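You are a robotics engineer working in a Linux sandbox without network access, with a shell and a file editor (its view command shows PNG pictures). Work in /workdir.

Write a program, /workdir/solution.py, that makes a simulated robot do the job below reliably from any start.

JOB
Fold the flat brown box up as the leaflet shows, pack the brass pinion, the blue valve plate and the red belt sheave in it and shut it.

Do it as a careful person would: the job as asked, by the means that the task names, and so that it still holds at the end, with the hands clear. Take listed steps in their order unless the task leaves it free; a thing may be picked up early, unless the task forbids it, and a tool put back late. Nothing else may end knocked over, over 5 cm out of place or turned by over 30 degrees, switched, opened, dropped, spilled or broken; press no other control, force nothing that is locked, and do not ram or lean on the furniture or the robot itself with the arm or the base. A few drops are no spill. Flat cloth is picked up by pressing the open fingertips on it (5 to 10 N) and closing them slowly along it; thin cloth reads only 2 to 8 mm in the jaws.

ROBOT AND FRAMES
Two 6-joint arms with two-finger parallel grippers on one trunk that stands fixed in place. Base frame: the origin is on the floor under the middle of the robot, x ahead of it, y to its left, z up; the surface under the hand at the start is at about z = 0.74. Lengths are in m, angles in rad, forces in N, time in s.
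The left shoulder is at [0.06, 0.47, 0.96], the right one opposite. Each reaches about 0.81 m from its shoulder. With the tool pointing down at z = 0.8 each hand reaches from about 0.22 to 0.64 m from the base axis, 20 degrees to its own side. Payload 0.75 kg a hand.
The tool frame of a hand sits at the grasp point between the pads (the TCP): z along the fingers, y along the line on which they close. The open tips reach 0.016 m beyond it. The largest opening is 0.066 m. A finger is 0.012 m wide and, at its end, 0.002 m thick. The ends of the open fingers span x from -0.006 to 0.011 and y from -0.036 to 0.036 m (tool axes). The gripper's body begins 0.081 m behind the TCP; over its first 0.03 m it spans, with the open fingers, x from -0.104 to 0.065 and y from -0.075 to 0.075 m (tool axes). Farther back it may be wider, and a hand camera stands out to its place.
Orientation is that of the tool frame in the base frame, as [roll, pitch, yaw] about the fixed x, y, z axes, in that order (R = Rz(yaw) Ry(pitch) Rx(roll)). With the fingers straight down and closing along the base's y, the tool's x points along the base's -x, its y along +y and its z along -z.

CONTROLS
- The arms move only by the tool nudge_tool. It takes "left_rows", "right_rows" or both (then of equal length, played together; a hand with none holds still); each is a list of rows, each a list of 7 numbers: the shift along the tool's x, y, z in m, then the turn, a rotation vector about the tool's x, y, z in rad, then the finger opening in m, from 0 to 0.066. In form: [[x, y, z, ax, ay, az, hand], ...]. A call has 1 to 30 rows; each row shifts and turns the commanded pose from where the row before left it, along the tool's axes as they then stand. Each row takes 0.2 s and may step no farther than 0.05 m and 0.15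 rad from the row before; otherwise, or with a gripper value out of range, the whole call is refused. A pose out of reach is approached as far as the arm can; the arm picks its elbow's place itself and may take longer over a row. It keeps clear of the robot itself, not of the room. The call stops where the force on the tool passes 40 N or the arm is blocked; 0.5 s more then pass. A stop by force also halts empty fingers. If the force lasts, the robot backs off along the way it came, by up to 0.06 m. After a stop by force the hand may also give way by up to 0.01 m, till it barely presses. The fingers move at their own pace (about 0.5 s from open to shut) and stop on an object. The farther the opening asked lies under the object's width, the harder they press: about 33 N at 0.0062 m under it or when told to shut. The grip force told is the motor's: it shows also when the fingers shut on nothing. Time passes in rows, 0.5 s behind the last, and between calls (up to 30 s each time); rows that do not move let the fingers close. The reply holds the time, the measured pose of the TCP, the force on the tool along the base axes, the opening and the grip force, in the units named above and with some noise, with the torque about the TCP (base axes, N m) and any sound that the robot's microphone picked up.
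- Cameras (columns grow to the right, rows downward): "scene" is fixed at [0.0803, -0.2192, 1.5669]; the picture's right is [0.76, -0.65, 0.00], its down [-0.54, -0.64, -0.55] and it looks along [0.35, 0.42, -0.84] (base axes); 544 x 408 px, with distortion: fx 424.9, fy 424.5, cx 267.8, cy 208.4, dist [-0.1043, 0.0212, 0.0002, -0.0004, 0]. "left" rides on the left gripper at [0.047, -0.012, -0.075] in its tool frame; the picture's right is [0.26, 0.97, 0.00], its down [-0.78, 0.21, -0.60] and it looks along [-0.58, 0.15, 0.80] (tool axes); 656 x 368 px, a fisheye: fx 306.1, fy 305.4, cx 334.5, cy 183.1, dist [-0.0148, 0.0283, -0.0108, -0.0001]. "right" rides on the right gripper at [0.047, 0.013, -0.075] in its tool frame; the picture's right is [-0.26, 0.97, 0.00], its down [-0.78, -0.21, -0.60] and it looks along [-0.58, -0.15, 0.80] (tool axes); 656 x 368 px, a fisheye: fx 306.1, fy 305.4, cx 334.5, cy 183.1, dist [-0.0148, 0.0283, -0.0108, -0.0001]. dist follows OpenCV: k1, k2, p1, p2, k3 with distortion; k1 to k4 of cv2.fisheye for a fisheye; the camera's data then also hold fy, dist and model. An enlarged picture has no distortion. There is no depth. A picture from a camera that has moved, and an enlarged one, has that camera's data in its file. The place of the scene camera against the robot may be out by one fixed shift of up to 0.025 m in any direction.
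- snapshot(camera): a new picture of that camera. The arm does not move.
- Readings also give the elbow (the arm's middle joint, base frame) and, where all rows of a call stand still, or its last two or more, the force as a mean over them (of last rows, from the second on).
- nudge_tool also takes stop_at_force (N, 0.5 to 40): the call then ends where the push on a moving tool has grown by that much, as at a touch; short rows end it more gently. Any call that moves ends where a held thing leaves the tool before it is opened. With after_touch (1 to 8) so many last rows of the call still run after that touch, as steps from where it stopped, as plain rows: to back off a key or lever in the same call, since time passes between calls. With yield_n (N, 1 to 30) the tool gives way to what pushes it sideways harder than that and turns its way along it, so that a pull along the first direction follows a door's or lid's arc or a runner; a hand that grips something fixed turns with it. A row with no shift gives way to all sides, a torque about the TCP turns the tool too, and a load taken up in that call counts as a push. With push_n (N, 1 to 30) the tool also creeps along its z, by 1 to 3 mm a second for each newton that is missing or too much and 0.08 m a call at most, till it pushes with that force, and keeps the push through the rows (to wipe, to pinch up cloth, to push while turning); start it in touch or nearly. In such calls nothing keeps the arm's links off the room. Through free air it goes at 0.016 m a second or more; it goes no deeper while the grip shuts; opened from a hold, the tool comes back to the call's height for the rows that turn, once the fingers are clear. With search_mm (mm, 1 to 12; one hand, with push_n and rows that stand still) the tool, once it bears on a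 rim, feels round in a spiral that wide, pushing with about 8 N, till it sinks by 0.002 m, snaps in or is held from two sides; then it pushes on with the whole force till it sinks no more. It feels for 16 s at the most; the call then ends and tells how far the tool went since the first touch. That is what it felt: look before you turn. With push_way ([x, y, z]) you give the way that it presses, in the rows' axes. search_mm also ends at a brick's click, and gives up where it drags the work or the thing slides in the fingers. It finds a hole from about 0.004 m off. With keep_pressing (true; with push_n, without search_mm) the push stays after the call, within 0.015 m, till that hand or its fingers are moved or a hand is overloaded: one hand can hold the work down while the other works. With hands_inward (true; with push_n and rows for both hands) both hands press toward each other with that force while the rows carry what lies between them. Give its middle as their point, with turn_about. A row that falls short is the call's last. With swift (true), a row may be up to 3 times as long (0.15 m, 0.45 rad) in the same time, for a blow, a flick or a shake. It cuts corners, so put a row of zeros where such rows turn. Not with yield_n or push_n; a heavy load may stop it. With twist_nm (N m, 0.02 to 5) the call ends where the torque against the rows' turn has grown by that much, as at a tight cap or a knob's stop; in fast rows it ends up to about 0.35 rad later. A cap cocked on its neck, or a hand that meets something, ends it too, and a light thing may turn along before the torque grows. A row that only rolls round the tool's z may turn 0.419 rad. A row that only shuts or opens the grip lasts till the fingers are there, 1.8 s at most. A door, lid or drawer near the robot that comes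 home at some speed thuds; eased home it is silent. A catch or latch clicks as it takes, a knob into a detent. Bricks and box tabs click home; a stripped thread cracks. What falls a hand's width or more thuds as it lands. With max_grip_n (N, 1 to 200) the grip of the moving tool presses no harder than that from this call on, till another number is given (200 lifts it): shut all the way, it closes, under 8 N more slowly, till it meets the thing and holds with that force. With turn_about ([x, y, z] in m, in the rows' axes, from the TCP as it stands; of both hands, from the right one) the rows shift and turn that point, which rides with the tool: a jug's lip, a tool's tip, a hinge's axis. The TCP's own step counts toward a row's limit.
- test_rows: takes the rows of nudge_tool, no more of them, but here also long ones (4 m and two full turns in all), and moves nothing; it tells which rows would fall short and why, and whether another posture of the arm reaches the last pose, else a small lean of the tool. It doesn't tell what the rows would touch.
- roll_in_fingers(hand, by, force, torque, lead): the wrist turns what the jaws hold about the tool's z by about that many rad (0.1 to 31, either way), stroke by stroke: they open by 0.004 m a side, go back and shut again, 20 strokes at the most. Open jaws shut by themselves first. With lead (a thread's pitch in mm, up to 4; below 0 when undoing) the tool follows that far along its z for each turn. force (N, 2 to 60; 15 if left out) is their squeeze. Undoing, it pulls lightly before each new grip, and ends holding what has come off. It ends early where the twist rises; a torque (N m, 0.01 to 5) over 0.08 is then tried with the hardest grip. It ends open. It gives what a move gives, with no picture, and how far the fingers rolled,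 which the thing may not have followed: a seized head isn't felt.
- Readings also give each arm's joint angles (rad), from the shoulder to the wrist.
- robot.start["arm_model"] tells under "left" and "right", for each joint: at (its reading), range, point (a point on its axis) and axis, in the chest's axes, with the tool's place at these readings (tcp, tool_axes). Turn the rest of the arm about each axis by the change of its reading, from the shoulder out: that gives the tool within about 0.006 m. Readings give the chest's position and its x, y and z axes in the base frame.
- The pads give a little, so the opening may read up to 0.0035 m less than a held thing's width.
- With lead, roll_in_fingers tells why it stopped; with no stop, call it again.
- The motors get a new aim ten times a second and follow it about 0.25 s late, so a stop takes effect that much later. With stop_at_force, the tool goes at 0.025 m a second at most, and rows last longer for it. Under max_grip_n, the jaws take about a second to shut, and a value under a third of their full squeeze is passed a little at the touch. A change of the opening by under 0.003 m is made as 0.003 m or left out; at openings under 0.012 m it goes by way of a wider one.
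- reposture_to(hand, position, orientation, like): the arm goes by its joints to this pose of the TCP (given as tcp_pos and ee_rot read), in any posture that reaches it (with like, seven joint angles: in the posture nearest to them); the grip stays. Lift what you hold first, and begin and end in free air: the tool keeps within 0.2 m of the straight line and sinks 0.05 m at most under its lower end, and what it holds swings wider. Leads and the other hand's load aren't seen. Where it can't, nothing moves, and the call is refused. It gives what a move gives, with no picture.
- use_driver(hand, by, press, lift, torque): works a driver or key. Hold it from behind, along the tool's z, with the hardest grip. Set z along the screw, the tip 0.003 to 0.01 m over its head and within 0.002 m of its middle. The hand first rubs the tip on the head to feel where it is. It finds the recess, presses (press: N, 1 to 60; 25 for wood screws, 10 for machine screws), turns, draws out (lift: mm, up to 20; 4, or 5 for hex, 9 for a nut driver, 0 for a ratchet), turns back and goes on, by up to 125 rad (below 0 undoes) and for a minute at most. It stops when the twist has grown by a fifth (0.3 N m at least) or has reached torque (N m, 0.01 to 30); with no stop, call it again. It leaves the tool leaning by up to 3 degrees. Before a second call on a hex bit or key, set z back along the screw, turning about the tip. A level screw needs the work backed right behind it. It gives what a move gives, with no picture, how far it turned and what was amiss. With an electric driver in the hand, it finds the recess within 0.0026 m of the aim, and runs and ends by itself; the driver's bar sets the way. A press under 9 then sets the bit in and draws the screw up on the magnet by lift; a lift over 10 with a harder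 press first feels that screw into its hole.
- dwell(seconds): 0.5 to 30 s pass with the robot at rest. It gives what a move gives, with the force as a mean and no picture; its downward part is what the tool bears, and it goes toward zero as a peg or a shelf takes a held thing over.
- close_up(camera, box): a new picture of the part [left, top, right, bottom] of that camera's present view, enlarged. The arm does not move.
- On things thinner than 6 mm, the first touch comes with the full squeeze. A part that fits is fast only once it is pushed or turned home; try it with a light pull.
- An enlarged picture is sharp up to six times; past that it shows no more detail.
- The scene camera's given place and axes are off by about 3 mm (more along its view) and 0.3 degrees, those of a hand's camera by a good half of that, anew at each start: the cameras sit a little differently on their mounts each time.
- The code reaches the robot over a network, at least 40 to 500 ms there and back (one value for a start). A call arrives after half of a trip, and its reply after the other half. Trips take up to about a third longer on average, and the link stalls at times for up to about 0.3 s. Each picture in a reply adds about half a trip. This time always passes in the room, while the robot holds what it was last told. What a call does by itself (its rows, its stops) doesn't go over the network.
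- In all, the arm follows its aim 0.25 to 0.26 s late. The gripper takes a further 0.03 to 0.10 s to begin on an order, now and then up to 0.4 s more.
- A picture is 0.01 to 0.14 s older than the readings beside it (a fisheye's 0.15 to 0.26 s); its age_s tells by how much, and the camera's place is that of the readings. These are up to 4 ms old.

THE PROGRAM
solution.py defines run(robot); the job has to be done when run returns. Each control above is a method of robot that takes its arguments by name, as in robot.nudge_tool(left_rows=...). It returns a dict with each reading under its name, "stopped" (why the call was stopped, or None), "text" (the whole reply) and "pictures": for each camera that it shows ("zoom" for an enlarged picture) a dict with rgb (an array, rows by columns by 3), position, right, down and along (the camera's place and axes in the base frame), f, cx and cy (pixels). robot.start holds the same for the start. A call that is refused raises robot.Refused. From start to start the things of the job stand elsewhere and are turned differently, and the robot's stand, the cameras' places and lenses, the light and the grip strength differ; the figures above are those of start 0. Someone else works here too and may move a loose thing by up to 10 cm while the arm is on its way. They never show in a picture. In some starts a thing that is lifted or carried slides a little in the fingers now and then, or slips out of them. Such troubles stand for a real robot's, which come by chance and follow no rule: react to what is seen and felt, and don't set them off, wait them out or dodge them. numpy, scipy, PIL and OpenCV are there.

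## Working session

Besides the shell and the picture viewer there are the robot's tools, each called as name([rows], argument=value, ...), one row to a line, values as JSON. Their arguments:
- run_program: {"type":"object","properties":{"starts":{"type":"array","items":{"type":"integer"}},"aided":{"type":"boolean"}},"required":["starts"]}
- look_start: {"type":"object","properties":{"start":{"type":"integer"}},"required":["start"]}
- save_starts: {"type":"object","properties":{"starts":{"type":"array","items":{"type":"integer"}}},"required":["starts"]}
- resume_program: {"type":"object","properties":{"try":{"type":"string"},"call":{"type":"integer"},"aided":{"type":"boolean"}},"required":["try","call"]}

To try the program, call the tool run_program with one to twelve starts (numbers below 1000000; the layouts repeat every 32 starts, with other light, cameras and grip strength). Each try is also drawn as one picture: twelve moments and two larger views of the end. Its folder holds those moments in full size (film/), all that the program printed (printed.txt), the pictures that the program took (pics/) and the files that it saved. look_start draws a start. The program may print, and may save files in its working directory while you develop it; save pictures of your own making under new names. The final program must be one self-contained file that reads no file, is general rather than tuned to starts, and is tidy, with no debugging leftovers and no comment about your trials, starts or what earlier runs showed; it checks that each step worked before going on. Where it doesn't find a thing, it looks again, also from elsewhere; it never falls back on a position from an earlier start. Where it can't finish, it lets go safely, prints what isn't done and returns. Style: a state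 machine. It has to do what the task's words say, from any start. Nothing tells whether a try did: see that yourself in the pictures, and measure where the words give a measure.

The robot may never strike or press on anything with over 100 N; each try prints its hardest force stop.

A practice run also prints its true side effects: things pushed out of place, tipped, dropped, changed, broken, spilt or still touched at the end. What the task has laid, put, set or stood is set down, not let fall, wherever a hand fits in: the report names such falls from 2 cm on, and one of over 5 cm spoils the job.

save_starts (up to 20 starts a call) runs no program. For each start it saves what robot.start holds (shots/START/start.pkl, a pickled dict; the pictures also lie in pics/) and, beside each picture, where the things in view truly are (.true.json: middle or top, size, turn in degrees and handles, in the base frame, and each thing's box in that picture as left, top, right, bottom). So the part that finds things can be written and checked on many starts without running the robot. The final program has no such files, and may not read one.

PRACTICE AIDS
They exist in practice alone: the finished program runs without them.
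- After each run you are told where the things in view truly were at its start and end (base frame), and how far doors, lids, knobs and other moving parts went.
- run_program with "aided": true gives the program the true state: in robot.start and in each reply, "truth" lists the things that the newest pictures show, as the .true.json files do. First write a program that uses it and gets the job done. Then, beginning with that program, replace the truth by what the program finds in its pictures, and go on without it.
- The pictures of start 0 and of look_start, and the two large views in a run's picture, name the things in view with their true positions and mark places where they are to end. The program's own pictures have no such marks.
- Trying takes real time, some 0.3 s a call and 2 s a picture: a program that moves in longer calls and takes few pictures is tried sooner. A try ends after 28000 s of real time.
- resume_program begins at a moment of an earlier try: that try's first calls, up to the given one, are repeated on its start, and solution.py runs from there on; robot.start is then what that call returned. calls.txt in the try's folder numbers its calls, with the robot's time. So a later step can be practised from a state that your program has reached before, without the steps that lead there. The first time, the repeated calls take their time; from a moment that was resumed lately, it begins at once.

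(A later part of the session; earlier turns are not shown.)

```bash
cd /workdir && ls dev && wc -l dev/*.py && cat dev/70_lid.py
```

```text
10_math.py
20_box.py
30_arm.py
40_sight.py
45_parts.py
50_job.py
60_pack.py
70_lid.py
80_job.py
dbg.py
dry.py
ed.py
final
geo.py
harness.py
load.py
mk
mont.py
old
out
relook.py
    60 dev/10_math.py
   131 dev/20_box.py
   216 dev/30_arm.py
   297 dev/40_sight.py
    65 dev/45_parts.py
   521 dev/50_job.py
   173 dev/60_pack.py
   220 dev/70_lid.py
    97 dev/80_job.py
    18 dev/dbg.py
    31 dev/dry.py
     4 dev/ed.py
    38 dev/geo.py
    98 dev/harness.py
     8 dev/load.py
    11 dev/mont.py
    17 dev/relook.py
  2005 total


CLOSING = [{"back wall": 87, "lid": lid} for lid in range(92, 70, -4)]
LID_SHAPES = CLOSING + [{"back wall": wall, "lid": lid} for wall in range(0, 64, 9) for lid in range(0, 61, 5)]
EDGE_LEAN = (8, -18, 100)


class Undone(Trouble):
    """The work of an earlier state has to be done again."""

    def __init__(self, text, state):
        super().__init__(text)
        self.state = state


class Shutting(Card):
    """From the tray to the shut box."""

    def tow(self, x, y, slack=0.015):
        """Takes the front wall between the fingers and slides the tray there, square to the robot."""
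        for _ in range(5):
            if np.linalg.norm(self.box.origin[:2] - (x, y)) < slack and abs(self.box.yaw) < 5 * slack:
                return
            near = np.linalg.norm(self.box.at(-30, -73, 290) - self.right.shoulder) < 0.59
            arm, goal = (self.right, Box(x, y)) if near else (self.left, Box(0.37, 0.07))
            self.stand_by(self.left if near else self.right)
            self.hover(arm, self.box.at(0, -73, 0), self.tool(8, 0, 90), 0.05, SAFE if near else TABLE + 0.22)
            self.look(folds=[LID_SHAPES])
            arm.line(self.box.at(0, -73, 62), self.tool(8, 0, 90))
            arm.line(self.box.at(0, -73, 30), pace=0.012)
            arm.wait(5, 0.004)
            self.arms.play()
            self.probe('wall')  #dev
            if 0.006 < arm.opening < 0.013:
                self.box.origin, self.box.axes = goal.origin.copy(), goal.axes
                arm.line(self.box.at(0, -73, 30), self.tool(8, 0, 90), pace=0.01)
                arm.wait(2)
            arm.wait(3, 0.05)
            self.rise(arm, TABLE + (0.1 if near else 0.22))
            self.look(8, 4, [LID_SHAPES])
        raise Trouble("the tray does not come along")

    def astride(self, arm, point, finger, lean, opening, push, **how):
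        """Moves the front (-1) or rear (1) fingertip of a hand that opens along the box to a point."""
        across = self.box.way(0, cos(lean), sin(lean))
        arm.line(point - finger * across * opening / 2, self.tool(0, lean, 90), opening, self.box.way(0, *push), **how)

    def lift_lid(self, arm, holder):
        """Brings the lid's edge high enough for a finger to get under it."""
        for _ in range(5):
            if self.box.on("flap", 0, 302)[2] > TABLE + 0.014:
                return
            flap = Flap(self.box, "back wall", 0, 225.5, self.tool(*EDGE_LEAN), OPEN)
            self.raise_edge(arm, holder, flap, 11, 29)
            self.let_down(arm, holder, flap)
            self.look(folds=[sweep("lid", 0, 30)])
        raise Trouble("the lid's edge does not come up")

    def lead_lid(self, arm, slopes, places):
        """Swings the lid up with one finger, which is at these places on it at these slopes.

        While the back wall rises the finger has to move outward, or the lid's crease would buckle instead."""
        box = self.box
        back, first = box.angle["back wall"], box.angle["back wall"] + box.angle["lid"]
        behind = max(box.local(box.on("flap", 0, v))[1] for v in (265, 302)) + 12 + 20 * sin(first)
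        _, v, w = np.maximum(box.local(box.on("lid", 0, np.interp(first, slopes, places), -16)), (0, -100, 5))
        self.hover(arm, box.at(0, behind - 16, w + 45), self.tool(0, -60, 90), OPEN, TABLE + 0.12)
        self.astride(arm, box.at(0, behind, w + 15), 1, -60, OPEN, (0, 0), pace=0.025)
        self.astride(arm, box.at(0, behind, w), 1, -60, OPEN, (0, 0), pace=0.008)
        self.astride(arm, box.at(0, v, w), 1, -60, OPEN, (0, 0), pace=0.01)
        self.probe('under')  #dev
        for slope in np.arange(slopes[-1], first, -4.5)[::-1]:
            wall = np.interp(slope, (first, max(112, first + 40)), (back, 90))
            box.angle.update({"back wall": wall, "lid": slope - wall})
            spot = box.on("lid", 0, np.interp(slope, slopes, places), -1.5)
            self.astride(arm, spot, 1, -60, OPEN, (-1.2 * sin(slope), 1.2 * cos(slope)), pace=0.03)
            if len(arm.steps) > 3: self.probe(f'sw {slope:.0f}x')  #dev

    def raise_back(self):
        """Swings the lid up until the back wall stands against the ears."""
        arm, holder = self.left, self.right
        self.stand_by(arm)
        self.tow(0.39, -0.01)
        if self.box.on("flap", 0, 302)[2] < TABLE + 0.05:
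            self.hover(arm, self.box.at(0, 230, 0), self.tool(*EDGE_LEAN), OPEN)
        self.pin(holder, 0, 0, self.tool(0, 26, 0))
        self.check_hold(holder)
        self.lift_lid(arm, holder)
        self.lead_lid(arm, (30, 90, 112), (276, 289, 289))
        arm.wait(6)
        self.probe('top')  #dev
        for slope, radius in [(slope, 210) for slope in range(100, 39, -10)] + [(35, 260)]:
            self.astride(arm, self.box.at(0, 76.5 + radius * cos(slope), radius * sin(slope)), 1, -60, OPEN, (0, 0), pace=0.045)
        self.arms.level()
        self.rise(holder, TABLE + 0.12)
        self.box.angle.update({"back wall": 38, "lid": 12})
        self.look(folds=[LID_SHAPES])
        if self.box.angle["back wall"] < 15:
            raise Trouble("the back wall did not come up")

    def lay_lid(self, u, v):
        """The right hand presses the lid down on the table and holds it there."""
        arm = self.right
        angles = {crease: self.box.angle[crease] for crease in ("back wall", "lid")}
        path = [self.box.copy({crease: angle * share for crease, angle in angles.items()}).on("lid", u, v, 3)
                for share in np.linspace(1.3, 0, 3 + int(abs(sum(angles.values())) / 4))]
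        self.hover(arm, path[0], self.tool(0, 26, 0), 0.0)
        for tip in path:
            arm.line(tip)
        self.probe('laid')  #dev
        self.land(arm, self.box.at(u, v, 2), 25)
        self.tracker.expect(dict.fromkeys(angles, 0), 0.5)

    def fold_wing(self, sign):
        wing, lean = SIDES[sign] + " wing", (-11 * sign, -28 if sign > 0 else -22, 180 + 10 * sign)
        self.stand_by(self.left)
        self.tow(0.39 if sign > 0 else 0.435, -0.11)
        self.lay_lid(0, 140)
        self.arms.level()
        self.hover(self.left, self.box.at(0, 280, 0), self.tool(*lean), OPEN)
        self.hover(self.left, self.box.at(100 * sign, 195, 0), self.tool(*lean), OPEN)
        self.check_hold(self.right, [sweep(wing, 0, 120)] if self.box.angle[wing] > 5 else ())
        self.fold_up(wing, 38.5, (195, lean, OPEN), (222, lean, 0.03), 90.5, 95, 0.14)

    def fold_flap(self):
        """The flap is left half way: its spring is what keeps the lid shut."""
        self.tow(0.435, -0.11, 0.04)
        self.hover(self.left, self.box.at(0, 310, 0), self.tool(*EDGE_LEAN), OPEN)
        self.arms.level()
        self.lay_lid(-25, 178)
        self.look()
        self.fold_up("flap", 37, (5, EDGE_LEAN, OPEN), (40, (0, -26, 90), 0.024), 42, 50, 0.2)

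    def on_flap(self, lid, flap, radius):
        """The place on the flap's outer face, so many mm from its crease, with the back wall upright."""
        return self.box.copy({"back wall": 90, "lid": lid, "flap": flap}).on("flap", 0, 265 + radius, -1.5)

    def lower_lid(self, arm, holder):
        """Swings the lid over the tray. The hand on the rim then goes round the flap to a place over it."""
        self.lead_lid(arm, (30, 95, 115, 145), (240, 247, 247, 233))
        self.probe('swend')  #dev
        box = self.box
        for share in (0.8, 0.6, 0.4, 0.2, 0):
            self.astride(arm, box.on("lid", 0, 226 + 7 * share, -1.5), 1, -60, share * OPEN, (-0.5, -0.9))
        self.probe('swshut')  #dev
        self.arms.level()
        holder.line(force=np.zeros(3), rows=2)
        holder.line(box.at(0, -76, 56), pace=0.008)
        holder.line(box.at(0, -150, 80), pace=0.03)
        self.arms.level()
        self.astride(arm, box.copy({"lid": 61}).on("lid", 0, 225, -1.5), 1, -60, 0.0, (-0.5, -0.9), rows=4)
        self.astride(holder, box.at(0, -165, 125), -1, 22, 0.036, (0, 0), pace=0.03)
        self.astride(holder, box.at(0, -140, 135), -1, 22, 0.036, (0, 0))
        self.tracker.expect({"back wall": 88}, 1)
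        self.tracker.expect({"lid": 65}, 3)
        if self.tracker.misfit(self.check_hold(arm)) > 0.12:
            raise Trouble("the lid has slipped off the finger")
        self.probe('swung')  #dev
        if self.lid_under(arm) < 58:
            raise Undone("the lid meets something on its way down", State.FAR_WING)

    def lid_under(self, arm):
        """The angle of the lid, as told by the fingertips on it."""
        _, v, w = self.box.local(arm.pose[0])
        return np.degrees(np.arctan2(76.5 - v, w - 48))

    def tuck_flap(self, arm, other):
        """One finger bends the flap in behind the front wall, the other keeps the lid down; the other hand backs the box."""
        box, go = self.box, partial(self.astride, arm)
        lid, rest = self.lid_under(other), box.angle["flap"]
        go(self.on_flap(lid, rest, 19) + box.way(0, -0.01, 0.02), -1, 22, 0.036, (0, 0))
        go(self.on_flap(lid, rest, 19), -1, 22, 0.036, (0, 0), pace=0.007)
        go(self.on_flap(lid + 1, rest + 14, 19), -1, 22, 0.036, (1.2, -1), rows=4)
        self.arms.level()
        self.probe('taken')  #dev
        other.line(other.target[0] + box.way(0, 0.025, 0.01), force=np.zeros(3), rows=2)
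        other.line(box.at(0, 100, 75), self.tool(0, -45, 90), pace=0.035)
        other.line(box.at(0, 95, 32), pace=0.02)
        other.line(box.at(0, 79, 32), force=box.way(0, -2, 0), pace=0.005)
        self.arms.level()
        self.probe('stop')  #dev
        go(self.on_flap(66, 105, 19), -1, 22, 0.036, (6, -2), rows=7)
        other.line(force=box.way(0, -5, 0), rows=7)
        arm.wait(2)
        self.probe('bent')  #dev
        for lid in np.linspace(66, 77, 7)[1:]:
            go(self.on_flap(lid, 105, 19), -1, np.interp(lid, (66, 72), (22, 18)), 0.036, (6, -2))
        arm.wait(2)
        self.probe('in')  #dev
        self.arms.level()
        other.line(force=box.way(0, -1, 0), rows=3)
        for share in np.linspace(0, 1, 4):
            go(box.at(0, -29, 64), 1, 16 - 16 * share, 0.036 + 0.01 * share, (4 * (1 - share), -2))
        self.probe('free')  #dev
        for share in np.linspace(0.2, 1, 5):
            go(box.at(0, -29, 64 - 16 * share), 1, 0, min(0.058, 0.046 + 0.02 * share), (0, -2 - 2 * share))
        arm.line(force=-9 * UP, rows=3)
        arm.wait(3)
        self.probe('down')  #dev

    def shut_lid(self):
        self.stand_by(self.left)
        if self.box.angle["back wall"] < 75:
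            self.tow(0.39, -0.01)
            self.pin(self.right, 0, -63, self.tool(0, 60, 90), 15, 47)
            self.check_hold(self.right, [LID_SHAPES] + [sweep("flap", 0, 90)] * int(self.box.angle["back wall"] > 20))
            if self.box.angle["flap"] < 42:
                raise Undone("the flap has been bent back", State.FLAP)
            self.lower_lid(self.left, self.right)
            self.tuck_flap(self.right, self.left)
            self.left.line(self.box.at(0, 110, 45), force=np.zeros(3))
        else:
            self.pin(self.right, 0, -45, self.tool(8, 0, 90), 6, 46)
        self.stand_by(self.left, self.right)
        self.left.wait(10)
        self.tracker.expect({**CLOSING[0], "flap": 87}, 4)
        scores = self.tracker.scan(self.look(8, 3, [LID_SHAPES]), CLOSING)
        self.note('shut', np.round(scores - scores.max()))  #dev
        if self.box.angle["back wall"] < 75 or scores[:2].max() < scores.max() - 300:
            raise Trouble("the lid did not stay down")
```

```bash
cd /workdir && cat dev/50_job.py
```

```text
# The job

DOWN = np.diag([-1.0, 1.0, -1.0])
SAFE = TABLE + 0.08
KEPT = 0.645  # the share of a further bend that a crease keeps
SIDES = {1: "far", -1: "near"}
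FRONT = ("front wall", "wall top", "inner wall")
FRONT_SHAPES = [dict(zip(FRONT, angles)) for angles in (
    (0, 0, 0), (1, 16, 1), (20, 20, 5), (45, 20, 5), (48, 45, 15), (50, 50, 42), (90, 88, 91))]
EAR_LEANS = {("far", "back"): (-5, -24, 180), ("near", "back"): (2, -20, 180),
             ("far", "front"): (3, 32, 0), ("near", "front"): (0, 22, 0)}


def sweep(crease, low, high):
    """Guesses at one crease."""
    return [{crease: angle} for angle in np.arange(low, high + 1, 3.0)]


def finger_corners(axes, outward, opening, depth):
    """The corners of the finger on the outward side, from its tip up to that height over the tool's point."""
    side, corners = np.sign(axes[:, 1] @ outward), []
    for a in (1, -1):
        for thickness, flare in ((0.0, 0.087), (0.0015, 0.42)):
            end, edge = axes @ [0.0055 * a, side * (opening / 2 + thickness), 0], axes @ [0.36 * a, side * flare, -1]
            corners += [end, end + edge * (depth - end[2]) / edge[2]]
    return np.array(corners)


class Hands:
    """Looking, travelling and the ways of handling card that all steps share."""

    def __init__(self, robot):
        self.robot, self.arms = robot, Arms(robot)
        self.left, self.right = self.arms.both
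        self.tracker = Tracker(self.arms)
        self.scene = View(robot.start["pictures"]["scene"], "scene")
        self.parts = parts()

    @property
    def box(self):
        return self.tracker.box

    def view(self, arm=None):
        camera = arm.name if arm else "scene"
        view = View(self.robot.snapshot(camera=camera)["pictures"][camera], camera, arm)
        view.correct(self.tracker.mount[camera])
        return view

    def overview(self, middle, size):
        """An enlarged picture of the scene camera round a point."""
        whole = self.scene
        whole.correct(self.tracker.mount["scene"])
        limits = np.array(whole.rgb.shape[1::-1]) - 1
        half = size * whole.picture["f"] / np.linalg.norm(middle - whole.eye) * np.array([4 / 3, 1])
        half = np.minimum(half, limits / 2)
        centre = np.clip(whole.project(middle), half, limits - half)
        frame = [int(x) for x in (*(centre - half), *(centre + half))]
        view = View(self.robot.close_up(camera="scene", box=frame)["pictures"]["zoom"], "scene")
        view.correct(self.tracker.mount["scene"])
        return view

    def look(self, mm=3.0, degrees=2.0, folds=(), calibrating=False):
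        """Finds the box anew with all cameras. Folds holds lists of guesses at the creases that may have moved."""
        self.arms.play()
        tracker, angles = self.tracker, self.box.angle
        views = [self.overview(self.box.at(0, 50, 20), 0.22 + mm / 300), self.view(self.left), self.view(self.right)]
        for guesses in folds:
            tracker.expect({crease: angles[crease] for crease in guesses[0]}, 6)
        self.misfit = tracker.misfit(views)  #dev
        lost = not calibrating and (mm > 15 or tracker.misfit(views) > 0.12)
        if lost:
            tracker.relocate(views, folds[0] if folds else [])
        for _ in range(2):
            before = self.box.origin.copy()
            tracker.loosen(mm, degrees)
            for guesses in folds:
                apart = [sum(abs(guess[crease] - angles[crease]) for crease in guess) for guess in guesses]
                tracker.expect(guesses[np.argmax(tracker.scan(views, guesses) - apart)], 6)
            self.fits = [tracker.update(view, calibrating) for view in views]
            if not folds or (not lost and np.linalg.norm(self.box.origin - before) < 0.004):
                break
        return views

    def tool(self, toward_u, toward_v, closing):
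        """Tool axes that lean by so many degrees from straight down; closing is a heading on the box."""
        along = self.box.way(np.tan(np.radians(toward_u)), np.tan(np.radians(toward_v)), -1)
        return tool_axes(along, self.box.way(cos(closing), sin(closing), 0))

    @staticmethod
    def upright(arm, point, roll):
        """Tool axes that lean away from the shoulder no more than it takes to reach the point."""
        heading = np.arctan2(*(point - arm.shoulder)[1::-1])
        for lean in np.arange(0, 50, 0.5):
            axes = rz(heading) @ ry(-np.radians(lean)) @ DOWN @ rz(np.radians(roll))
            if np.linalg.norm(point - (HAND + TIP[2]) * axes[:, 2] - arm.shoulder) < 0.555:
                break
        return axes

    @staticmethod
    def rise(arm, height=SAFE):
        if arm.last.force.any():
            arm.line(force=np.zeros(3), rows=2)
        tip = arm.target[0]
        if tip[2] < height:
            arm.line([tip[0], tip[1], height], pace=0.025)

    def hover(self, arm, tip, axes, opening, height=SAFE):
        """Travels to a place over this one."""
        self.rise(arm, height)
        arm.swing(np.array([tip[0], tip[1], max(height, tip[2])]), axes, opening)

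    @staticmethod
    def land(arm, tip, force):
        """Comes down until the lowest corner of the fingertips bears on the point's level."""
        tip = tip + UP * 0.0055 * abs(arm.target[1][2, 0])
        if arm.target[0][2] > tip[2] + 0.02:
            arm.line(tip + 0.02 * UP, pace=0.025)
        arm.line(tip, pace=0.007)
        arm.line(force=-force * UP, rows=2 + int(force / 10))

    def pin(self, arm, u, v, axes, force=25.0, w=3):
        """Holds the card down with the shut fingertips."""
        self.hover(arm, self.box.at(u, v, w), axes, 0.0)
        self.arms.level()
        self.land(arm, self.box.at(u, v, w - 1), force)

    def drag(self, goal, *arms):
        """Slides the box under the hands that pin it."""
        box = self.box
        spots = [box.local(arm.target[0]) for arm in arms]
        rows = 2 + int(max(np.linalg.norm(goal.at(*spot) - box.at(*spot)) for spot in spots) / 0.012)
        for arm, spot in zip(arms, spots):
            arm.line(force=arm.last.force + 0.35 * abs(arm.last.force[2]) * unit(goal.at(*spot) - box.at(*spot) + 1e-9))
        turn = wrap(goal.yaw - box.yaw)
        for share in np.arange(1, rows + 1) / rows:
            between = Box(*(box.origin + (goal.origin - box.origin) * share)[:2], box.yaw + turn * share)
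            for arm, spot in zip(arms, spots):
                tip = between.at(*spot)
                arm.line(tip, self.upright(arm, tip, -90 * arm.side) if len(arms) > 1 else None, pace=0.03)
        for arm in arms:
            arm.wait(1)
            arm.line(force=arm.last.force * UP)
        self.arms.play()
        box.axes = goal.axes
        box.origin = box.origin + np.mean([arm.pose[0] - box.at(*spot) for arm, spot in zip(arms, spots)], 0) * (1, 1, 0)

    def shift(self, arm, x, y):
        """Slides the box there under the one hand that pins it."""
        if np.linalg.norm(self.box.origin[:2] - (x, y)) > 0.012:
            self.drag(Box(x, y, self.box.yaw), arm)

    def check_hold(self, arm, folds=()):
        """Looks whether the fingertips have kept their place on the card."""
        self.arms.play()
        spot = self.box.local(arm.pose[0])
        views = self.look(8, 3, folds)
        if np.linalg.norm((self.box.local(arm.pose[0]) - spot)[:2]) > 20:
            raise Trouble("the fingertips have slid on the card")
        return views

    def line_up(self, x, y):
        """Slides and turns the box under both hands until it lies there, square to the robot."""
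        goal = Box(x, y, -0.02)
        for _ in range(5):
            if np.linalg.norm(self.box.origin - goal.origin) < 0.02 and abs(self.box.yaw) < 0.06:
                return
            back = 190 if self.box.at(0, 190, 0)[0] > 0.29 else 70
            front = -150 if self.box.angle["front wall"] + self.box.angle["wall top"] < 10 else -30
            points = {self.left: self.box.at(0, back, 2), self.right: self.box.at(0, front, 2)}
            arms = [arm for arm in points if np.linalg.norm(points[arm] - arm.shoulder) < 0.72]
            if not arms:
                break
            for arm in arms:
                self.hover(arm, points[arm], self.upright(arm, points[arm], -90 * arm.side), 0.0)
            self.arms.level()
            for arm in arms:
                self.land(arm, points[arm], 18)
            before = self.box.origin.copy()
            self.look()
            if np.linalg.norm(self.box.origin - before) < 0.02:
                self.drag(goal if len(arms) > 1 else Box(x, y, self.box.yaw), *arms)
            for arm in arms:
                self.rise(arm)
            self.look(20, 5)
        raise Trouble("the box does not slide into place")

    def straighten(self):
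        if abs(self.box.yaw) > 0.16:
            self.line_up(0.39, 0.06)

    def stand_by(self, *arms):
        """Takes hands off the work and to their own side."""
        for arm in arms:
            with suppress(OutOfReach):
                self.rise(arm, TABLE + 0.12)
            point = np.array([0.38, 0.06 + 0.28 * arm.side, TABLE + 0.2])
            arm.swing(point, rz(-arm.side * 1.5) @ DOWN, OPEN)


class Flap:
    """A panel whose neighbour lies flat, and the finger that works on it from outside."""

    def __init__(self, box, name, along, width, axes, opening):
        _, pivot, axis, _ = PANELS[name]
        self.name, self.width, self.axes, self.opening = name, width / 1000, axes, opening
        self.crease = box.at(*(np.array(pivot) + along * np.abs(axis)), 1.5)
        self.out = box.way(axis[1] * -1, axis[0], 0)
        self.finger = axes[:, 1] * np.sign(axes[:, 1] @ self.out) * opening / 2

    def spoke(self, degrees):
        return self.out * cos(degrees) + UP * sin(degrees)

    def tip(self, degrees, radius, under=HALF):
        """Where the tool is when its outer finger is at the panel's outer face."""
        return self.crease + radius * self.spoke(degrees) - under * self.spoke(degrees + 90) - self.finger


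class Card(Hands):
    """Raising and bending panels."""

    def raise_edge(self, arm, holder, flap, push, top):
        """Lifts a flat panel's edge by friction."""
        start = flap.tip(0, flap.width + 0.006)
        self.land(arm, start, 4)
        drop = arm.target[0] - start
        self.arms.level()
        holder.line(force=holder.last.force + 0.5 * push * flap.out, rows=4)
        arm.line(flap.tip(0, flap.width) + drop, force=-push * flap.out - 5 * UP, rows=4)
        arm.wait(1)
        self.probe('pushed')  #dev
        arm.line(force=-push * flap.out, rows=2)
        for degrees in np.linspace(0, top, 2 + int(np.radians(top) * flap.width / 0.0025))[1:]:
            lift = min(1, degrees / 16) * 0.25 / flap.width * flap.spoke(degrees + 90)
            press = push * np.interp(degrees, (26, 38), (1, 0.8)) * flap.spoke(0.85 * degrees)
            arm.line(flap.tip(degrees, flap.width) + drop, force=lift - press)
        arm.wait(1)
        self.probe('lifted')  #dev

    def let_down(self, arm, holder, flap):
        """Draws the finger back from a raised edge."""
        self.arms.level()
        holder.line(force=holder.last.force * UP, rows=2)
        arm.line(force=np.zeros(3), rows=2)
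        tip = arm.target[0]
        reach = (flap.tip(0, flap.width + 0.012) - tip) @ flap.out
        arm.line(tip + reach * flap.out + 0.008 * UP, pace=0.015)

    def bend(self, arm, flap, peak, moment):
        """Gets behind a raised panel, bends it that far and waits for the crease to set."""
        now, radius = self.box.angle[flap.name], flap.width - 0.011
        drop = UP * 0.0055 * abs(flap.axes[2, 0])
        under = UP * np.clip(flap.width * sin(now), 0.003, 0.009)
        outside = flap.tip(now, flap.width) + drop - under + (0.010 + 0.01 * (now > 45)) * flap.out
        arm.line(outside + under + 0.02 * UP, flap.axes, flap.opening, pace=0.025)
        arm.line(outside, pace=0.012)
        arm.line(flap.tip(now, flap.width) + drop - under, force=-6 * flap.out * (now < 30), rows=3)
        for degrees in np.arange(now + 6, 61, 6):
            push = 0.7 * moment / flap.width * flap.spoke(degrees + 90) - 5 * cos(1.5 * degrees) * flap.spoke(degrees)
            arm.line(flap.tip(degrees, flap.width) + drop - under, force=push)
        self.probe('60')  #dev
        for degrees in np.linspace(max(now, 66), peak, int(peak / 6) - 9):
            push = np.interp(degrees, (66, 160), (0.6, 1)) * moment / radius * flap.spoke(degrees + 90)
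            arm.line(flap.tip(degrees, radius) + drop * np.interp(degrees, (90, 130), (0, 1)), force=push)
        for _ in range(4):
            arm.wait(2)
            self.arms.play()
            short = -arm.miss @ flap.spoke(peak + 90)
            self.probe(f'short {short*1000:.1f}')  #dev
            if short < 0.001:
                arm.line(force=arm.last.force * (0.8 if short < 0 else 1))
                break
            arm.line(force=arm.last.force + min(3, 0.3 + 500 * short) * flap.spoke(peak + 90), rows=2)
        arm.wait(16)
        self.probe('peak')  #dev
        arm.line(force=np.zeros(3), rows=3)
        arm.line(arm.target[0] * (1, 1, 0) + (flap.crease[2] + flap.width + 0.012) * UP + 0.012 * flap.out, pace=0.008)
        self.rise(arm)

    def fold_up(self, name, width, lifting, bending, least, goal, moment):
        """The left hand folds a panel until it stays up. Lifting and bending tell where and how the hand does each."""
        arm, holder = self.left, self.right
        peak = (goal + 10) / KEPT

        def flap(along, lean, opening):
            return Flap(self.box, name, along, width, self.tool(*lean), opening)

        for _ in range(6):
            if self.box.angle[name] >= least:
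                return
            if self.box.angle[name] < 7:
                arm.line(flap(*lifting).tip(0, width / 1000 + 0.009) + 0.02 * UP, flap(*lifting).axes, OPEN, pace=0.025)
                self.raise_edge(arm, holder, flap(*lifting), 14, 35)
                self.let_down(arm, holder, flap(*lifting))
                self.box.angle[name] = 16
                self.look(folds=[sweep(name, 0, 60)])
                continue
            self.bend(arm, flap(*bending), peak, moment)
            ears = [ear for ear in CREASES if PANELS[ear][0] == name]
            self.box.angle.update({name: goal, **dict.fromkeys(ears, -20)})
            self.look(folds=[sweep(name, 0, 120)] + [sweep(ear, -60, 30) for ear in ears])
            if self.box.angle[name] > goal - 25:
                peak = min(172, peak + (goal - self.box.angle[name]) / KEPT)
        raise Trouble(f"the {name} does not stay up")


class Folding(Card):
    """From the blank to the tray."""

    def fold_side(self, sign):
        lean = (-11 * sign, -22 if sign > 0 else -12, 180 + 10 * sign)
        self.straighten()
        if sign < 0:
            self.hover(self.left, self.box.at(0, 110, 0), self.tool(*lean), OPEN)
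        self.pin(self.right, -40 if sign > 0 else 30, -20, self.tool(6, 32, 0))
        self.shift(self.right, 0.385 if sign > 0 else 0.425, 0.085)
        self.hover(self.left, self.box.at(112 * sign, 5, 0), self.tool(*lean), OPEN)
        self.check_hold(self.right)
        self.fold_up(SIDES[sign] + " side", 45, (5, lean, OPEN), (50, lean, OPEN), 83, 88, 0.24)

    def fold_ear(self, arm, name, axes, peak):
        """Sweeps one fingertip round the corner with the ear before it; low at first, or the side would tip in."""
        side, (_, v), _, outline = PANELS[name]
        u, opening = PANELS[side][1][0], 0.036
        radius = (max(abs(corner[1] - v) for corner in outline) - 15) / 1000

        def place(degrees, clear=0.0):
            along = self.box.way(-np.sign(u) * sin(degrees), np.sign(v) * cos(degrees), 0)
            inward = self.box.way(-np.sign(u) * cos(degrees), -np.sign(v) * sin(degrees), 0)
            height = np.interp(degrees, (60, 110), (13, 26))
            corners = finger_corners(axes, self.box.way(u, 0, 0), opening, (42 - height) / 1000)
            tip = self.box.at(u, v, height) + (radius - corners[::2].mean(0) @ along) * along
            return tip - (max(corners @ inward) + HALF + clear) * inward, inward

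        first = min(self.box.angle[name], 0) - 8
        self.hover(arm, place(first, 0.005)[0], axes, opening)
        arm.line(place(first, 0.005)[0], pace=0.015)
        for degrees in np.linspace(first, peak, 20):
            tip, inward = place(degrees)
            arm.line(tip, force=np.interp(degrees, (first, first + 30, 150), (0, 1.5, 2.5)) * inward)
        arm.wait(12)
        self.probe('ear')  #dev
        for degrees in np.linspace(peak - 15, 70, 4):
            arm.line(place(degrees)[0], force=np.zeros(3))
        self.tracker.expect({name: 90, side: self.box.angle[side] - 4}, 5)

    def fold_ears(self, end):
        arm, holder = (self.left, self.right) if end == "back" else (self.right, self.left)
        ears = [f"{side} {end} ear" for side in ("near", "far")]

        def step_back():
            self.hover(arm, self.box.at(0, 130 * arm.side, 0), self.tool(*EAR_LEANS["near", end]), 0.036)

        self.straighten()
        step_back()
        if end == "back":
            self.pin(holder, 0, -35, self.tool(0, 32, 0))
            self.shift(holder, 0.40, 0.08)
        else:
            self.pin(holder, 0, 35, self.tool(0, -30, 180))
            self.shift(holder, 0.385, 0.015)
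        for _ in range(6):
            step_back()
            self.check_hold(holder, [sweep(ear, -45, 90) for ear in ears])
            out = [ear for ear in ears if self.box.angle[ear] < 30]
            self.tracker.expect({ear: 90 for ear in ears if ear not in out}, 2)
            if not out:
                return
            side = out[0].split()[0]
            self.fold_ear(arm, out[0], self.tool(*EAR_LEANS[side, end]), 170 if side == "far" else 162)
        raise Trouble(f"the {end} ears do not turn in")

    def square_side(self, arm, sign):
        """Pushes a side upright until its ears stand on the base."""
        axes, out, opening = self.tool(*EAR_LEANS[SIDES[sign], "front"]), self.box.way(sign, 0, 0), 0.036
        finger = axes[:, 1] * np.sign(axes[:, 1] @ out) * opening / 2
        outside, against = (self.box.at(sign * u, -40, 38) - finger for u in (109, 93))
        self.hover(arm, outside, axes, opening)
        arm.line(outside, pace=0.015)
        arm.line(against, force=-3 * out, rows=4)
        arm.wait(3)
        self.probe('square')  #dev
        arm.line((outside + against) / 2, force=np.zeros(3), rows=2)
        self.rise(arm)
        self.tracker.expect({SIDES[sign] + " side": 89}, 3)

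    def front_spot(self, wall, top, inner, radius):
        """Where a point of the inner wall's outer face is at these angles: mm inside the wall's crease and over it."""
        folded = self.box.copy({"front wall": wall, "wall top": top, "inner wall": inner})
        return folded.local(folded.on("inner wall", 0, -128.2 - radius, -1.5))[1:] + (76.5, -1.5)

    def kink_front(self, arm, holder):
        """Lifts the inner wall's edge and pushes it on, so that the wall top takes a set."""
        flap = Flap(self.box, "front wall", 0, 96, arm.target[1], OPEN)
        self.raise_edge(arm, holder, flap, 14, 12)
        for angles in np.linspace((3, 12, 11), (1, 40, 14), 10)[1:]:
            a, b = self.front_spot(*angles, 44.3)
            arm.line(self.box.at(0, a - 76.5, b + 0.5) - flap.finger, force=-13 * flap.spoke(angles.sum() - 20))
        arm.wait(3)
        self.probe('kinked')  #dev
        self.let_down(arm, holder, flap)
        self.tracker.expect(FRONT_SHAPES[1], 3)

    def at_front(self, arm, a, b, elevation, gap, push, shut=False, **how):
        """Moves the front fingertip a mm inside the front wall's crease and b mm over it."""
        centre = self.box.at(0, a - 76.5 - gap / 2 * sin(elevation), b + 1.5 - gap / 2 * cos(elevation))
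        arm.line(centre, self.tool(0, 90 - elevation, 90), 0.0 if shut else gap / 1000, self.box.way(0, *push), **how)

    def raise_front(self, arm):
        """The front finger gets under the inner wall's edge and raises the wall against the ears."""
        go, now = partial(self.at_front, arm), np.array([self.box.angle[crease] for crease in FRONT])

        def behind(angles):
            edge, face = (self.front_spot(*angles, r) for r in (44.3, np.interp(sum(angles), (90, 120), (29, 22))))
            share = np.interp(sum(angles), (70, 100), (0, 1))
            return np.maximum((1 - share) * (edge + (1, -16)) + share * face, (-100, 3))

        a, b = behind(now)
        go(a - 15, b + 30, 58, 0, (0, 0))
        go(a - 11, b, 58, 0, (0, 0))
        go(a, b, 58, 0, (4, 0), rows=3)
        self.probe('under')  #dev
        for more in np.r_[2:9:2, np.arange(88 - now[0], 9, -5)[::-1]]:
            angles = now + (more, min(14, 1.4 * more), min(7, 0.7 * more))
            tilt = max(70, sum(angles))
            go(*behind(angles), 58, np.interp(angles[0], (45, 88), (0, 66)), 4.5 * np.array([sin(tilt), cos(tilt)]))

    def raise_curled(self, arm):
        """The rear finger raises a wall that has sprung back, while the front finger keeps over the inner wall."""
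        def go(wall, a, b, push):
            slope = np.interp(wall, (48, 88), (35, 58))
            tip = a - 24 * cos(wall) + 66 * sin(slope), b + 24 * sin(wall) + 66 * cos(slope)
            self.at_front(arm, *tip, slope, 66, (push, 0))

        first = self.box.angle["front wall"]
        go(first, -60, 40, 0)
        go(first, -45, 0, 0)
        arm.wait(1)
        for share in np.linspace(0, 1, 10):
            go(first + share * (90 - first), -1.5, 0, 8 * share)
            self.probe('c')  #dev

    def roll_over(self, arm):
        """The front finger rolls the inner wall over the ears; the rear finger keeps the front wall upright."""
        for turn in np.arange(145, self.box.angle["wall top"] + self.box.angle["inner wall"] + 23, -6.5)[::-1]:
            top = min(92, turn - 12)
            spot = self.front_spot(90, top, turn - top, np.interp(turn, (105, 140), (22, 29)))
            elevation, rear = np.interp(turn, (80, 150), (58, 87)), np.interp(turn, (85, 100, 130), (-30, -12, -1.5))
            push = np.interp(turn, (35, 55, 120, 180), (6, 10, 10, 8)) * np.array([max(0, cos(turn)), -max(0.3, sin(turn))])
            self.at_front(arm, *spot, elevation, min(66, (spot[0] - rear) / sin(elevation)), push)
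        self.probe('rolled')  #dev

    def seat_tabs(self, arm):
        """Pinches the double wall and rocks it, which lifts the tabs over the base and into their slots."""
        for _ in range(3):
            self.at_front(arm, 22.5, 9, 91, 24, (0, -2), rows=4)
            self.at_front(arm, 12, 9, 90, 14, (0, 0), shut=True, rows=5)
            self.at_front(arm, 9, 11, 79, 11, (0, 1), shut=True, rows=5)
            arm.wait(1)
            self.at_front(arm, 8.5, 9, 88, 10, (0, -3), shut=True, rows=4)
            self.arms.play()
            self.probe('seated')  #dev
            if arm.opening < 0.011:
                break
        thin = 0.006 < arm.opening < 0.011
        for _ in range(3 * thin):
            self.at_front(arm, 8.5, 9, 84, 10, (0, 0), shut=True, rows=3)
            self.at_front(arm, 8.5, 8, 97, 10, (0, -18), shut=True, rows=5)
            arm.wait(1)
            arm.line(force=np.zeros(3), rows=2)
            self.at_front(arm, 11.5, 9, 94, 16, (0, 0), rows=2)
            self.at_front(arm, 11.5, 9, 84, 16, (0, 0), rows=2)
            self.arms.play()
            self.probe('pushed')  #dev
            if self.arms.clicks:
                break
        arm.line(opening=0.03 if thin else OPEN, force=np.zeros(3), rows=3)
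        self.rise(arm, SAFE + 0.04)

    def lift_front(self, arm, holder):
        """Brings the inner wall's edge high enough for a finger to get under it."""
        lean = (8, 16, 80)
        self.hover(arm, self.box.at(0, -150, 100), self.tool(*lean), OPEN)
        self.look()
        for _ in range(5):
            if self.box.on("inner wall", 0, -172.5)[2] > TABLE + 0.009:
                return
            arm.line(self.box.at(0, -150, 30), self.tool(*lean))
            self.kink_front(arm, holder)
            self.look(folds=[sweep("wall top", 0, 60)])
        raise Trouble("the front wall's edge does not come up")

    def fold_front(self):
        arm, holder = self.right, self.left
        self.straighten()
        self.hover(arm, self.box.at(0, -130, 110), self.tool(*EAR_LEANS["near", "front"]), 0.036)
        self.pin(holder, 0, 38, self.tool(0, -30, 180))
        self.shift(holder, 0.385, 0.055)
        self.check_hold(holder)
        if self.box.angle["front wall"] < 30:
            for sign in SIDES:
                self.square_side(arm, sign)
            self.lift_front(arm, holder)
        if self.box.angle["inner wall"] < 70:
            self.arms.clicks = 0
            (self.raise_front if self.box.angle["front wall"] < 30 else self.raise_curled)(arm)
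            self.probe('upright')  #dev
            self.roll_over(arm)
        if not self.arms.clicks:
            self.seat_tabs(arm)
        self.look(folds=[FRONT_SHAPES[3:]])
        if self.box.angle["inner wall"] < 70:
            raise Trouble("the front wall has sprung back")
        self.tracker.expect(FRONT_SHAPES[-1], 1)
        self.pin(arm, 0, -71, self.tool(10, -2, 0), 20, 49)
        self.rise(arm)
        self.arms.play()
        self.probe('pressed')  #dev
        if not self.arms.clicks:
            raise Trouble("the front wall's tabs did not click home")
```

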